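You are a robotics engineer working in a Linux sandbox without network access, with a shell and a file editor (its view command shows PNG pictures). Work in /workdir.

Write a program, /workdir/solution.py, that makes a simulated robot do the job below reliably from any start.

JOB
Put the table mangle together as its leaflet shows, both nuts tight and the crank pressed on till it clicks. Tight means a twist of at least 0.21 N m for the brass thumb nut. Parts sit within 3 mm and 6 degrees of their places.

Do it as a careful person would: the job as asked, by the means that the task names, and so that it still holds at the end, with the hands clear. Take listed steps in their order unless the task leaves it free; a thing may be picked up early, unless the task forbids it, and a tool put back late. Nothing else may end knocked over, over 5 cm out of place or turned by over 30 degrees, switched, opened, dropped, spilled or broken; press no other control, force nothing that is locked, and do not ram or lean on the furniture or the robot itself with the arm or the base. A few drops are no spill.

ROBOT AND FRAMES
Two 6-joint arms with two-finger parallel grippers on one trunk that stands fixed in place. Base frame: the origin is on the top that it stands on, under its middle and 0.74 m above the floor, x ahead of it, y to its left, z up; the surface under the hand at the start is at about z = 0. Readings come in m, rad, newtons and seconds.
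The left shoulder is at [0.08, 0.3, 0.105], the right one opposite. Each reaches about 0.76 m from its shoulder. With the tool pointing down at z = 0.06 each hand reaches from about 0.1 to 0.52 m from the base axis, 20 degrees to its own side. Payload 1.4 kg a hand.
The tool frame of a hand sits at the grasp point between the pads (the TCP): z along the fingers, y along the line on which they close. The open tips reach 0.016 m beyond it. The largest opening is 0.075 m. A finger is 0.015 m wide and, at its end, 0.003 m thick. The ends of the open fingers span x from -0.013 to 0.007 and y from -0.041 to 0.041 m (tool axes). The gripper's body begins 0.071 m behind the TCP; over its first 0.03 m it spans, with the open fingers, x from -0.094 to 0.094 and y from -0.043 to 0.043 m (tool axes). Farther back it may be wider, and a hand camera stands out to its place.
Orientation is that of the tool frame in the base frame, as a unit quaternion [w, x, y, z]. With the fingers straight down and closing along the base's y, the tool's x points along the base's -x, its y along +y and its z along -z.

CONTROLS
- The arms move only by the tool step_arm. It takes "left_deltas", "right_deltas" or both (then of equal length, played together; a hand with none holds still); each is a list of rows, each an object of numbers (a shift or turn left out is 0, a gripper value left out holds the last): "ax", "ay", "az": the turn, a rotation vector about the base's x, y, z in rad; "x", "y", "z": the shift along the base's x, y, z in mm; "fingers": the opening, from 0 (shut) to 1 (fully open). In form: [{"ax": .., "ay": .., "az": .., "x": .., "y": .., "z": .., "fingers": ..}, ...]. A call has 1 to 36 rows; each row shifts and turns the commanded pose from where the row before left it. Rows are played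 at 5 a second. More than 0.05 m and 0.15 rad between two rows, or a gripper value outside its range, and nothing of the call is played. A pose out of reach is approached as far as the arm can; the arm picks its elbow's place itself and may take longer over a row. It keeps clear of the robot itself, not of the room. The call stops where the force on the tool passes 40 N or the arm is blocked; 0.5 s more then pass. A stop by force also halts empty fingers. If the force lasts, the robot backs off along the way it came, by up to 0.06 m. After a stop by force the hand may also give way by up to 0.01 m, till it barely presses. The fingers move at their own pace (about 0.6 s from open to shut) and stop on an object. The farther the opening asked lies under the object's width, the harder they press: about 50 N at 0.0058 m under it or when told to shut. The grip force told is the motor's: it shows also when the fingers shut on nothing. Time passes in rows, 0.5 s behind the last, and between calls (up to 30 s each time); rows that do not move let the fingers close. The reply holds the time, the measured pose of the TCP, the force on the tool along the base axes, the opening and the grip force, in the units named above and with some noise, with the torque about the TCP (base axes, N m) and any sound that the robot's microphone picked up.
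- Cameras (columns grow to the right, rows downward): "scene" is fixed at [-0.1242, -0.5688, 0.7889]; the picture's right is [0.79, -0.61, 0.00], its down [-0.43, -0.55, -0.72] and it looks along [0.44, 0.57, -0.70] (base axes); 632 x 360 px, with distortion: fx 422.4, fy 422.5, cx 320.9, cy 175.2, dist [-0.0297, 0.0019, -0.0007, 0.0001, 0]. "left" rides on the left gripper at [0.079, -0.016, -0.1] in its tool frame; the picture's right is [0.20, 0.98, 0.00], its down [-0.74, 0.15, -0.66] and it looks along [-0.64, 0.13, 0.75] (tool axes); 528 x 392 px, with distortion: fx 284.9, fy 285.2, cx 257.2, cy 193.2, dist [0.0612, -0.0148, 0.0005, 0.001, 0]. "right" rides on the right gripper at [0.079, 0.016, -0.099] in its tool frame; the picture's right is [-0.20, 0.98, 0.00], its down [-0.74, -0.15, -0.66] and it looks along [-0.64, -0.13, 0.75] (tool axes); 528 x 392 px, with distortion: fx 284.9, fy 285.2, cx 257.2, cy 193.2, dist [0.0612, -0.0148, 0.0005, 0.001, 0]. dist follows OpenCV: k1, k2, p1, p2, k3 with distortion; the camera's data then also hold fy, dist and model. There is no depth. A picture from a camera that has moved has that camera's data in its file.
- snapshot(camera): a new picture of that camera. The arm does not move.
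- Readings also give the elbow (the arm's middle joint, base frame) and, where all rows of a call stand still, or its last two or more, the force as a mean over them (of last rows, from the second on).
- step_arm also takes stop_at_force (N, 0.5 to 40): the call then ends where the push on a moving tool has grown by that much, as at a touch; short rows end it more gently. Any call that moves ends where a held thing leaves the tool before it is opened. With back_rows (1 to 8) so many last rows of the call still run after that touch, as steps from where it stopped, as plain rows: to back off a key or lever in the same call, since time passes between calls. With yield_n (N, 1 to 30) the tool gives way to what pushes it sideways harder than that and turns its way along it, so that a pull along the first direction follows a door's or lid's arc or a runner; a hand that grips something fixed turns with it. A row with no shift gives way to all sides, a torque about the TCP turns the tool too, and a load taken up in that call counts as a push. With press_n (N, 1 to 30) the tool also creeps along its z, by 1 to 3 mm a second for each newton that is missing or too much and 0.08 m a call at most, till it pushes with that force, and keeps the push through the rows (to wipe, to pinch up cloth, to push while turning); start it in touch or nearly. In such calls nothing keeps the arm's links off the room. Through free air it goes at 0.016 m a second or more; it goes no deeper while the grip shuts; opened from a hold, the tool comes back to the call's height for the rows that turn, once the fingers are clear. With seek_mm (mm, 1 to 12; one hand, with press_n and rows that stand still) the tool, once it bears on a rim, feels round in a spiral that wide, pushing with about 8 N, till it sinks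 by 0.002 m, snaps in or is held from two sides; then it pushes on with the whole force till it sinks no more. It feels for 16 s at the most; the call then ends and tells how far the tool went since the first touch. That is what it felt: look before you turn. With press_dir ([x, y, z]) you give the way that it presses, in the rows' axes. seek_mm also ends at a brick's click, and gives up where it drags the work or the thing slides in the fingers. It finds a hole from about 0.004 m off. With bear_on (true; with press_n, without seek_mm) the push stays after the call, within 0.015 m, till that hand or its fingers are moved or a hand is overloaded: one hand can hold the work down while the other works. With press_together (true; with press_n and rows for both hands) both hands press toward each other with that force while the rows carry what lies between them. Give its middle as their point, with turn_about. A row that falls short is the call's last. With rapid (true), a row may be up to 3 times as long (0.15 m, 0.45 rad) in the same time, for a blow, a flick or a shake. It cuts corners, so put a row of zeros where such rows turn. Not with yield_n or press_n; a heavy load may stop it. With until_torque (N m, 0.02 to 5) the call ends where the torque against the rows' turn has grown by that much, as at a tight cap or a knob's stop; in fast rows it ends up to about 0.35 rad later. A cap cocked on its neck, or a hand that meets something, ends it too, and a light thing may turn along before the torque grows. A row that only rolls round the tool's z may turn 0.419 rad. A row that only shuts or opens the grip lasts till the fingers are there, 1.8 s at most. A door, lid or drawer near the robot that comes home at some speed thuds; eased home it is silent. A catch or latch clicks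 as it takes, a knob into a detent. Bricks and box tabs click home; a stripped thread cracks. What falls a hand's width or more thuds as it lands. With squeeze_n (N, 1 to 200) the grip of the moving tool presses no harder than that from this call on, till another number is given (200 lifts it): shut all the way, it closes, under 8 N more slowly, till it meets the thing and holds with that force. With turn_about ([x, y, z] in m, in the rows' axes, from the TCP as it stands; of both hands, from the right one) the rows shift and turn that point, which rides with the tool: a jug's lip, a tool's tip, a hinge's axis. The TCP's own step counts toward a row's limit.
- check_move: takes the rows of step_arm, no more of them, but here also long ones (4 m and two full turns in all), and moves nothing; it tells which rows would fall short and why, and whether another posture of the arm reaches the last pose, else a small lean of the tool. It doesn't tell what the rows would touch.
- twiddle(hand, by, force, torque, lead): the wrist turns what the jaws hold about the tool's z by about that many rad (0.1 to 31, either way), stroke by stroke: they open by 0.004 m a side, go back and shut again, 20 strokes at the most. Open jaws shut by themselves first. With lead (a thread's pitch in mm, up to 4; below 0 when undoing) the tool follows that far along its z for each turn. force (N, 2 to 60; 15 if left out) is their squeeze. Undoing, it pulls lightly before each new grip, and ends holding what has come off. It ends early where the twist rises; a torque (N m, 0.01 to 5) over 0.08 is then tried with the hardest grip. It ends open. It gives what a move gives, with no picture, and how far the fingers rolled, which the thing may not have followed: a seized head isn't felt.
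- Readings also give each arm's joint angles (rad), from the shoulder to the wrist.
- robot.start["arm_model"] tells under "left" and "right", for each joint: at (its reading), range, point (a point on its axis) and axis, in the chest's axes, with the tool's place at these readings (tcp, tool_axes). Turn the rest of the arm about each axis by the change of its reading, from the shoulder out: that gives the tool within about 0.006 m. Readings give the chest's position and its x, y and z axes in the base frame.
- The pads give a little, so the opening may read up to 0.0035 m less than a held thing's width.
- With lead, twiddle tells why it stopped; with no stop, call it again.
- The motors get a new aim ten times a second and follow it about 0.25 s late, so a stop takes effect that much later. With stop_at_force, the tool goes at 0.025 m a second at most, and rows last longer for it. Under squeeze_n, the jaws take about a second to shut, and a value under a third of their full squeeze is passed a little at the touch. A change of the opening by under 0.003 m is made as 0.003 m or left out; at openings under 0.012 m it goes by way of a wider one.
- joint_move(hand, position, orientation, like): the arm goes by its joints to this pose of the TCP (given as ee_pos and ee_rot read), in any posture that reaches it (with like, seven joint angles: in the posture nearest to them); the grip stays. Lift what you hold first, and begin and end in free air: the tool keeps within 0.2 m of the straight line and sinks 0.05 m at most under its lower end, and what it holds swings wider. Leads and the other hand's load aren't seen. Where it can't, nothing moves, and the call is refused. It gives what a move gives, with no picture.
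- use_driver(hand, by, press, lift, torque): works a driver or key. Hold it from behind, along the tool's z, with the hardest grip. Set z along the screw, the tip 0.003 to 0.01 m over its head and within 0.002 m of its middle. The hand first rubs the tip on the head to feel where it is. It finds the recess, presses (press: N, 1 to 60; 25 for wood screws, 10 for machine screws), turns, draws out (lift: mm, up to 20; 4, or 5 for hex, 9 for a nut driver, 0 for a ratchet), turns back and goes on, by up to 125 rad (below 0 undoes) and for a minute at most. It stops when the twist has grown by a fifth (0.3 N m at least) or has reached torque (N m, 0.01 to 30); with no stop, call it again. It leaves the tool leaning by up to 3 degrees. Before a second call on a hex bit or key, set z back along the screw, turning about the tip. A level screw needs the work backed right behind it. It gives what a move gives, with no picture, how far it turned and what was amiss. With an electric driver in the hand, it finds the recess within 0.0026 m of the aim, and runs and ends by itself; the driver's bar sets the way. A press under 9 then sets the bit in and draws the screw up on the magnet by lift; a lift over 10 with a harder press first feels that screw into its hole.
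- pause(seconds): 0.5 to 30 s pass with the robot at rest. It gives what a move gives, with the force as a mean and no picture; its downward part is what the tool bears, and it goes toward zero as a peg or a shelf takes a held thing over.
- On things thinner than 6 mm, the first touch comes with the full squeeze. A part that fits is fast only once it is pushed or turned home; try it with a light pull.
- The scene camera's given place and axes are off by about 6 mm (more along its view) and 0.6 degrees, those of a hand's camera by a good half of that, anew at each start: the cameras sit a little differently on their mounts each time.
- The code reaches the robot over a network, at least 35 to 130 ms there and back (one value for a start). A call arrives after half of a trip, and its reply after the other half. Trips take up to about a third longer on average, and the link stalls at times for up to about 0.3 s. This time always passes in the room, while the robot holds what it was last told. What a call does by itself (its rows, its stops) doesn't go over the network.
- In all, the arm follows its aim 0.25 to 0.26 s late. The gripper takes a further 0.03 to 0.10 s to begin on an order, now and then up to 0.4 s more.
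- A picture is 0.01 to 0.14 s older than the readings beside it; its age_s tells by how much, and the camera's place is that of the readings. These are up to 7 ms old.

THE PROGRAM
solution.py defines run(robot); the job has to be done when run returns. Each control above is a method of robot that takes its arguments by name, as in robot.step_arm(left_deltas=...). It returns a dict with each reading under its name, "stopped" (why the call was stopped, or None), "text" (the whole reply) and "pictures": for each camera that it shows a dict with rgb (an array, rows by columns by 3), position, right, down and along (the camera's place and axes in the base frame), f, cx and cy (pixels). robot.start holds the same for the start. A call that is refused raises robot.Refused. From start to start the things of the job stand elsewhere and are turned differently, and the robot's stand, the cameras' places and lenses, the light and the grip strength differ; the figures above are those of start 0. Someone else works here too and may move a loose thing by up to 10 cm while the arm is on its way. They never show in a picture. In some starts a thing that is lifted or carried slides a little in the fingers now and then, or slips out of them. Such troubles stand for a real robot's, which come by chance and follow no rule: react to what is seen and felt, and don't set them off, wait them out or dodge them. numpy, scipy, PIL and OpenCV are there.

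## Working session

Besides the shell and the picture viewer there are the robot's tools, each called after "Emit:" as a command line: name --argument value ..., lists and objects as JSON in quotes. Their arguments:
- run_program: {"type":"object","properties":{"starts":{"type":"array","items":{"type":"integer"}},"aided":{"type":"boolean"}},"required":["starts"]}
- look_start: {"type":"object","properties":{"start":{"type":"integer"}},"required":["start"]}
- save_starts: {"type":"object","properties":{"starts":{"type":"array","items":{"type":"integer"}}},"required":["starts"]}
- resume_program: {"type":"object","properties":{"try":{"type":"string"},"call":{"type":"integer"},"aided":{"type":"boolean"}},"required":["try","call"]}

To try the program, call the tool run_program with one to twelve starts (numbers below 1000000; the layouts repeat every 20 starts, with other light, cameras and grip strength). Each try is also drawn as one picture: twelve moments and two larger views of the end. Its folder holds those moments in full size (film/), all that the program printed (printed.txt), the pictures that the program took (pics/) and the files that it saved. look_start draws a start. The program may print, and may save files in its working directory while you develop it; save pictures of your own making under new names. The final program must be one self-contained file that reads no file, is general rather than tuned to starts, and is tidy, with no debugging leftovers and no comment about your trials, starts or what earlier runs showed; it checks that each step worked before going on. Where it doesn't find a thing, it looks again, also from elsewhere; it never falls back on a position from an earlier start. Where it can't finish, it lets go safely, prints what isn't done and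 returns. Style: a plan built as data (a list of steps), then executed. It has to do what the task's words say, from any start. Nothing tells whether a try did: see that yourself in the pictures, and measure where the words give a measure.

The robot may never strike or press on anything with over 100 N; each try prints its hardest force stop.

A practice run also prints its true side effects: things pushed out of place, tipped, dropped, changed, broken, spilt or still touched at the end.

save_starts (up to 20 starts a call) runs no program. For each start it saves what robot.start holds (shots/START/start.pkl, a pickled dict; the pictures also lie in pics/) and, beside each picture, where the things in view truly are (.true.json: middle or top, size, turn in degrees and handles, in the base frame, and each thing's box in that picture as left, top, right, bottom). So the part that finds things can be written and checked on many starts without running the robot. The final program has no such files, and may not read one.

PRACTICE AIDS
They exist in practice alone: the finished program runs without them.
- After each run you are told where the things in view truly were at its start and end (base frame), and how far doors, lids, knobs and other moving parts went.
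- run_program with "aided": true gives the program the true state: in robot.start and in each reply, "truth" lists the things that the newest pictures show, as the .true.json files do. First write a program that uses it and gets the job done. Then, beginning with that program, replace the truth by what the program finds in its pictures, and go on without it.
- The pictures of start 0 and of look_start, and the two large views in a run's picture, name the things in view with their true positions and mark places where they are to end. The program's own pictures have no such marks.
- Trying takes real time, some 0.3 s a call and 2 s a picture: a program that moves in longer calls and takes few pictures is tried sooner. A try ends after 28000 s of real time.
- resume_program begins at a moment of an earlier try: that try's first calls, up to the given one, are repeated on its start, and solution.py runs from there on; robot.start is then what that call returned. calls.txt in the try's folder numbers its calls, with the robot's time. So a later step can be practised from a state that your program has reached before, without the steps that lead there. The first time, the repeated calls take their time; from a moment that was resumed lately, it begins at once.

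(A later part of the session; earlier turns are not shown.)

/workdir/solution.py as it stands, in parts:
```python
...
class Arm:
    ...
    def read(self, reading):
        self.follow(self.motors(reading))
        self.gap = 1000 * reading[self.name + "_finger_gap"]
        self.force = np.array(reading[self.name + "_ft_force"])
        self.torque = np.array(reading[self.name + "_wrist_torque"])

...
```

```bash
cd /workdir && python3 - <<'E'
import numpy as np,cv2,glob,os
D={842:((434,7),-91,dict(bear=[(436,131,46)],block=[(432,-116,121),(436,132,121)],spring=[(437,132,141)],wood=[(434,9,58)],rubb=[(434,-2,102)],board=[(485,6,77),(382,8,77)],beam=[(433,8,171)],nut=[(454,-117,173),(413,132,173)],crank=[(434,-175,71)])),
843:((402,251),-95,dict(block=[(390,128,121),(412,375,121)],spring=[(389,128,141),(411,375,141)],wood=[(402,250,58)],rubb=[(400,242,102)],board=[(454,247,77),(350,255,77)],beam=[(401,250,171)],nut=[(390,376,173)],crank=[(383,69,71)])),
844:((390,-33),-93,dict(block=[(396,91,121)],spring=[(396,91,141)],wood=[(389,-31,58)],rubb=[(390,-42,102)],board=[(442,-36,77),(338,-30,77)],beam=[(390,-32,171)],nut=[(406,-158,173),(374,92,173)])),
845:((446,106),-89,dict(block=[(444,230,121)],spring=[(443,230,141)],wood=[(446,107,58)],rubb=[(446,97,102)],board=[(498,106,77),(394,105,77)],beam=[(446,107,171)],nut=[(471,-18,173),(422,229,173)],crank=[(445,-77,71)])),
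846:((454,116),-96,dict(block=[(442,-7,121),(468,240,121)],spring=[(469,240,141)],wood=[(455,118,58)],rubb=[(453,107,102)],board=[(506,111,77),(402,122,77)],beam=[(453,116,171)],nut=[(463,-10,173),(445,242,173)])),
847:((444,204),-85,dict(block=[(434,328,121)],spring=[(435,328,141)],wood=[(444,204,58)],rubb=[(446,194,102)],board=[(496,209,77),(392,199,77)],beam=[(443,204,171)],nut=[(477,82,173),(411,325,173)],crank=[(463,22,71)])),
848:((391,123),-87,dict(block=[(397,0,121),(385,248,121)],spring=[(384,248,141)],wood=[(391,123,58)],rubb=[(392,114,102)],board=[(443,125,77),(339,121,77)],beam=[(391,124,171)],nut=[(420,1,173),(363,246,173)])),
849:((452,24),-87,dict(block=[(445,148,121)],spring=[(447,148,141)],wood=[(452,26,58)],rubb=[(452,15,102)],board=[(503,27,77),(400,21,77)],beam=[(451,25,171)],nut=[(481,-99,173),(422,146,173)],crank=[(458,-159,71)])),
850:((445,26),-88,dict(block=[(449,-98,121),(439,150,121)],spring=[(440,150,141)],wood=[(445,27,58)],rubb=[(444,16,102)],board=[(497,27,77),(393,23,77)],beam=[(444,26,171)],nut=[(472,-97,173),(417,149,173)],crank=[(448,-157,71)])),
851:((445,110),-87,dict(block=[(450,-14,121),(439,234,121)],spring=[(441,234,141)],wood=[(445,112,58)],rubb=[(445,101,102)],board=[(497,113,77),(393,107,77)],beam=[(444,111,171)],nut=[(473,-13,173),(416,233,173)],crank=[(448,-72,71)]))}
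N=dict(bear=(0,124,46),block=(0,124,121),spring=(0,124,141),wood=(0,0,58),rubb=(0,-11,102),board=(52,0,77),beam=(0,0,171),nut=(-22.5,124,173))
for s,(o,t,P) in D.items():
    a=np.radians(t+90)
    if len(P['nut'])==2: v=np.subtract(P['nut'][1],P['nut'][0]);a=np.arctan2(-v[0],v[1])-np.arctan2(45,248)
    R=np.array([[np.cos(a),np.sin(a)],[-np.sin(a),np.cos(a)]]);out=[]
    for k,ps in P.items():
        q=[np.r_[R@(np.array(p[:2])-o),p[2]] for p in ps]
        out.append('%s %s'%(k,np.round(q[0],0)) if k=='crank' else '%s %.1f'%(k,max(min(np.linalg.norm(x-np.array(N[k])*(e,e,1)) for e in(1,-1)) for x in q)))
    print(s,' '.join(out))
def num(p): return int(os.path.basename(p).split('_')[0])
rows=[]
for s in D:
    f=cv2.resize(cv2.imread(sorted(glob.glob(f'runs/058_start{s}/film/*.png'))[-1]),(527,300))
    r=cv2.imread(sorted(glob.glob(f'runs/058_start{s}/pics/*_right.png'),key=num)[-1]);r=cv2.resize((255*(r/255.)**.75).astype(np.uint8),(404,300),interpolation=cv2.INTER_AREA)
    cv2.putText(f,str(s),(5,28),0,1,(0,0,255),2);rows.append(np.hstack([f,r]))
cv2.imwrite('v/end058.png',np.vstack([np.hstack(rows[i:i+2]) for i in range(0,10,2)]))
E
cmp solution.py runs/058_start842/solution.py && echo same; ls v | grep -i leaf; grep -n "^import\|^from\|open(" solution.py; grep -n -i "#.*\(start [0-9]\|run [0-9]\|trial\|debug\)" solution.py | head
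```

```text
842 bear 0.0 block 1.0 spring 1.4 wood 2.0 rubb 2.0 board 1.0 beam 1.4 nut 0.8 crank [   3. -182.   71.]
843 block 1.3 spring 2.3 wood 1.0 rubb 2.2 board 0.6 beam 1.4 nut 0.6 crank [  -3. -183.   71.]
844 block 0.5 spring 0.5 wood 2.2 rubb 2.1 board 0.3 beam 1.0 nut 0.0
845 block 0.0 spring 1.0 wood 1.0 rubb 2.0 board 0.8 beam 1.0 nut 0.8 crank [  -4. -183.   71.]
846 block 1.4 spring 1.8 wood 2.2 rubb 1.9 board 0.7 beam 1.0 nut 0.3
847 block 0.8 spring 1.7 wood 0.0 rubb 1.4 board 0.6 beam 1.0 nut 0.6 crank [   3. -183.   71.]
848 block 1.2 spring 1.5 wood 0.0 rubb 2.0 board 0.6 beam 1.0 nut 0.9
849 block 0.2 spring 2.1 wood 2.0 rubb 2.1 board 0.9 beam 1.4 nut 0.7 crank [  -4. -183.   71.]
850 block 1.0 spring 0.1 wood 1.0 rubb 1.8 board 1.1 beam 1.0 nut 0.5 crank [  -4. -183.   71.]
851 block 1.0 spring 2.0 wood 2.0 rubb 2.1 board 0.5 beam 1.4 nut 0.6 crank [  -6. -182.   71.]
same
9:import math
10:from collections import namedtuple
11:from contextlib import suppress
12:from dataclasses import dataclass
13:from functools import cached_property, lru_cache
14:from itertools import product
16:import cv2
17:import numpy as np
18:from scipy.sparse.csgraph import dijkstra
19:from scipy.spatial import ConvexHull, cKDTree
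20:from scipy.spatial.distance import cdist
21:from scipy.spatial.transform import Rotation
```

View /workdir/v/end058.png

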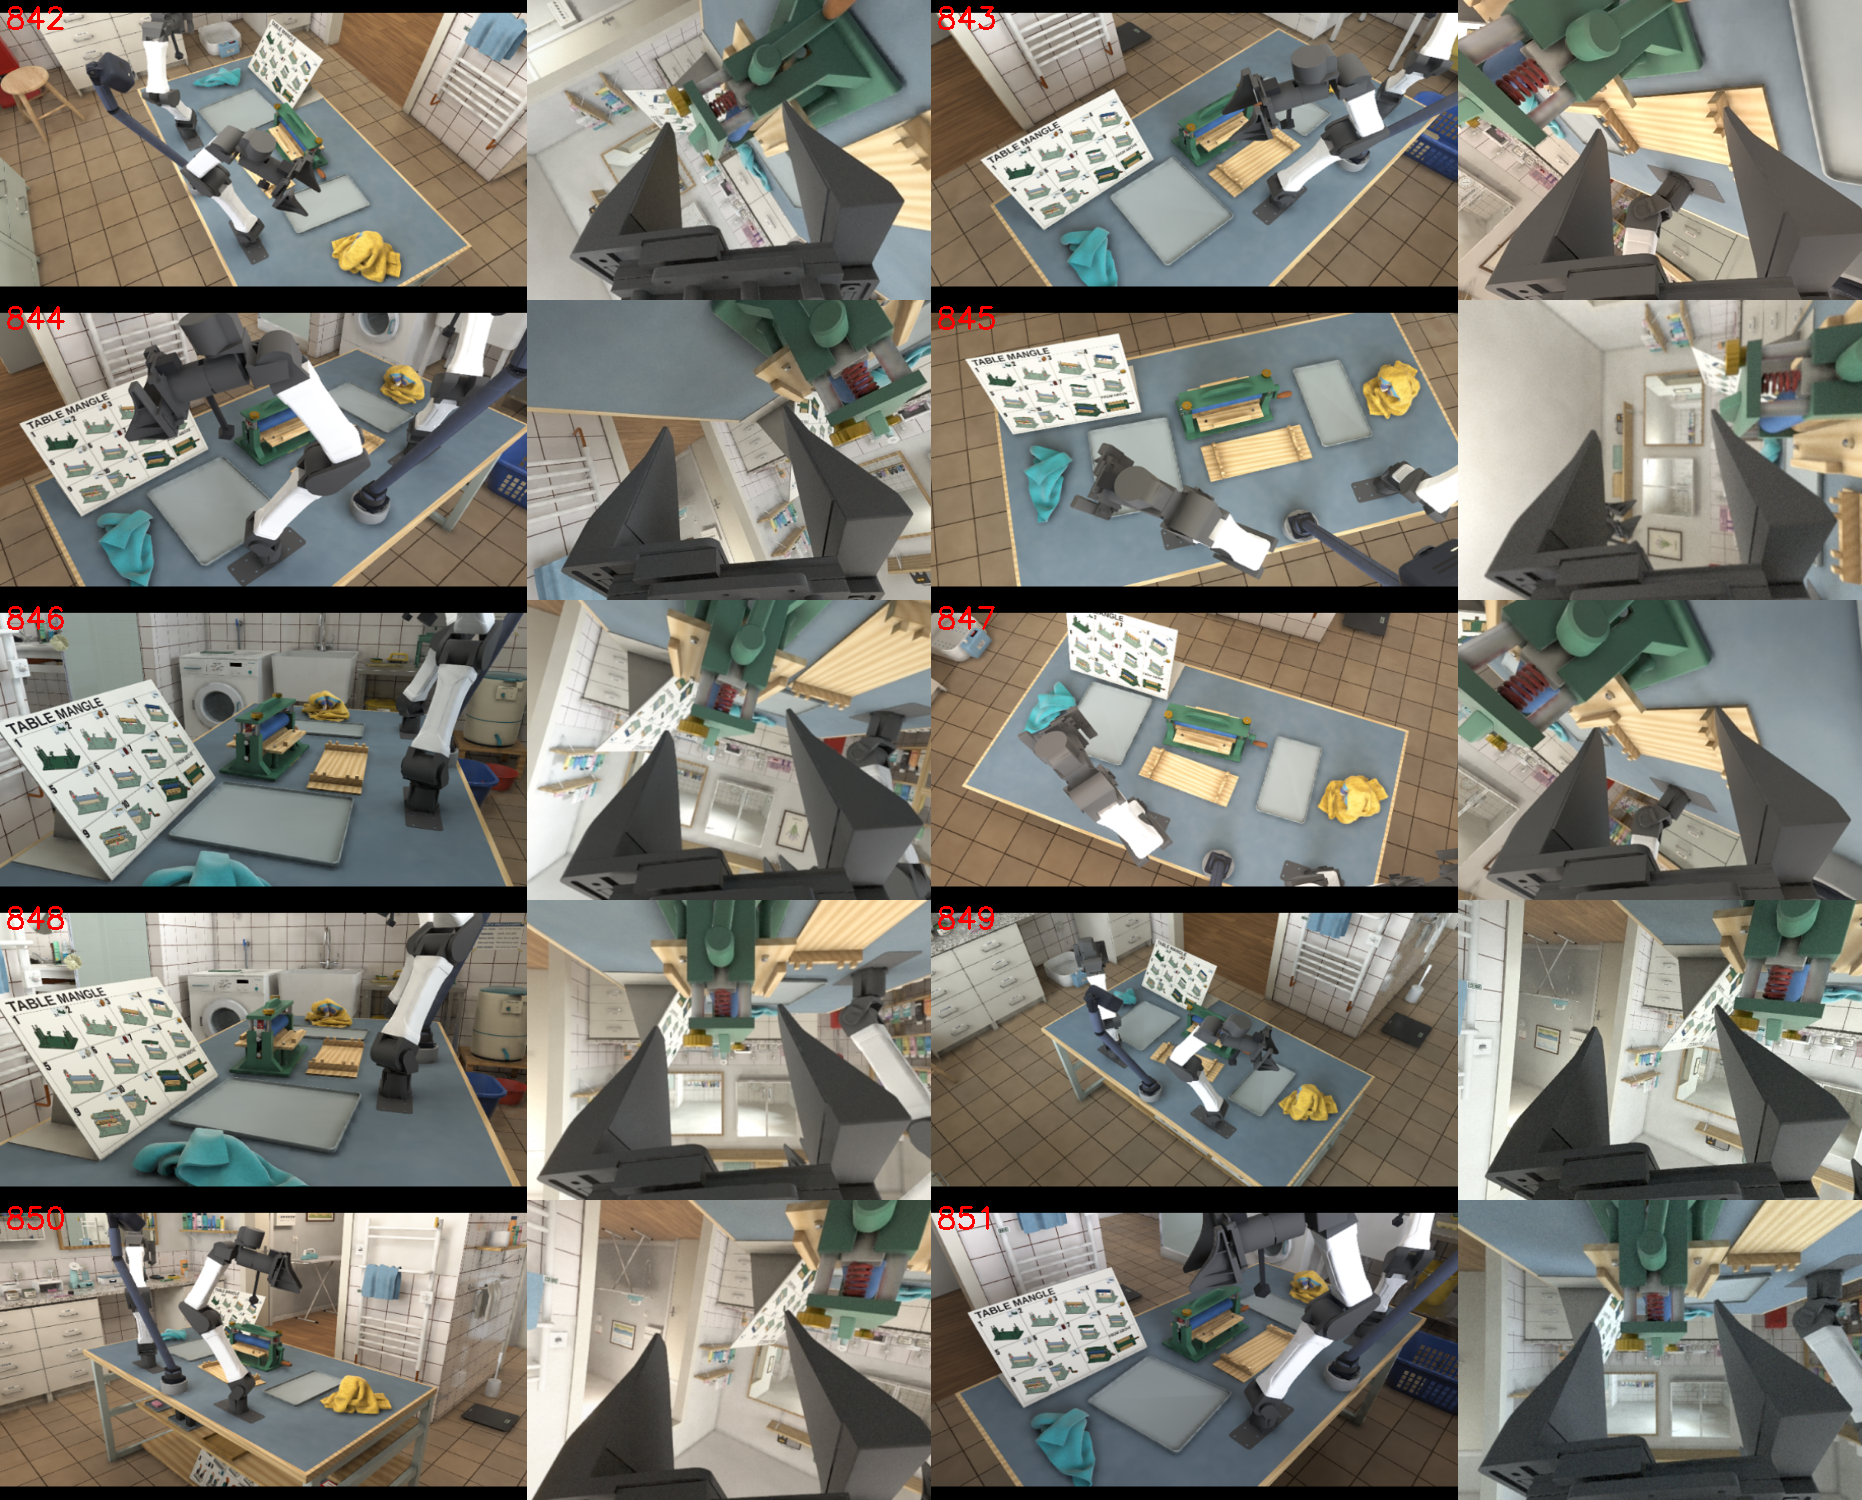

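```bash
cd /workdir && cmp solution.py dev/final_058.py && echo identical && python3 -c "import ast;t=ast.parse(open('solution.py').read());print('run' in [n.name for n in t.body if isinstance(n,ast.FunctionDef)])" && grep -nE "\bopen\(|pickle|imread|imwrite|np\.load|np\.save|truth" solution.py; wc -l solution.py
```

```text
identical
True
3181 solution.py
```

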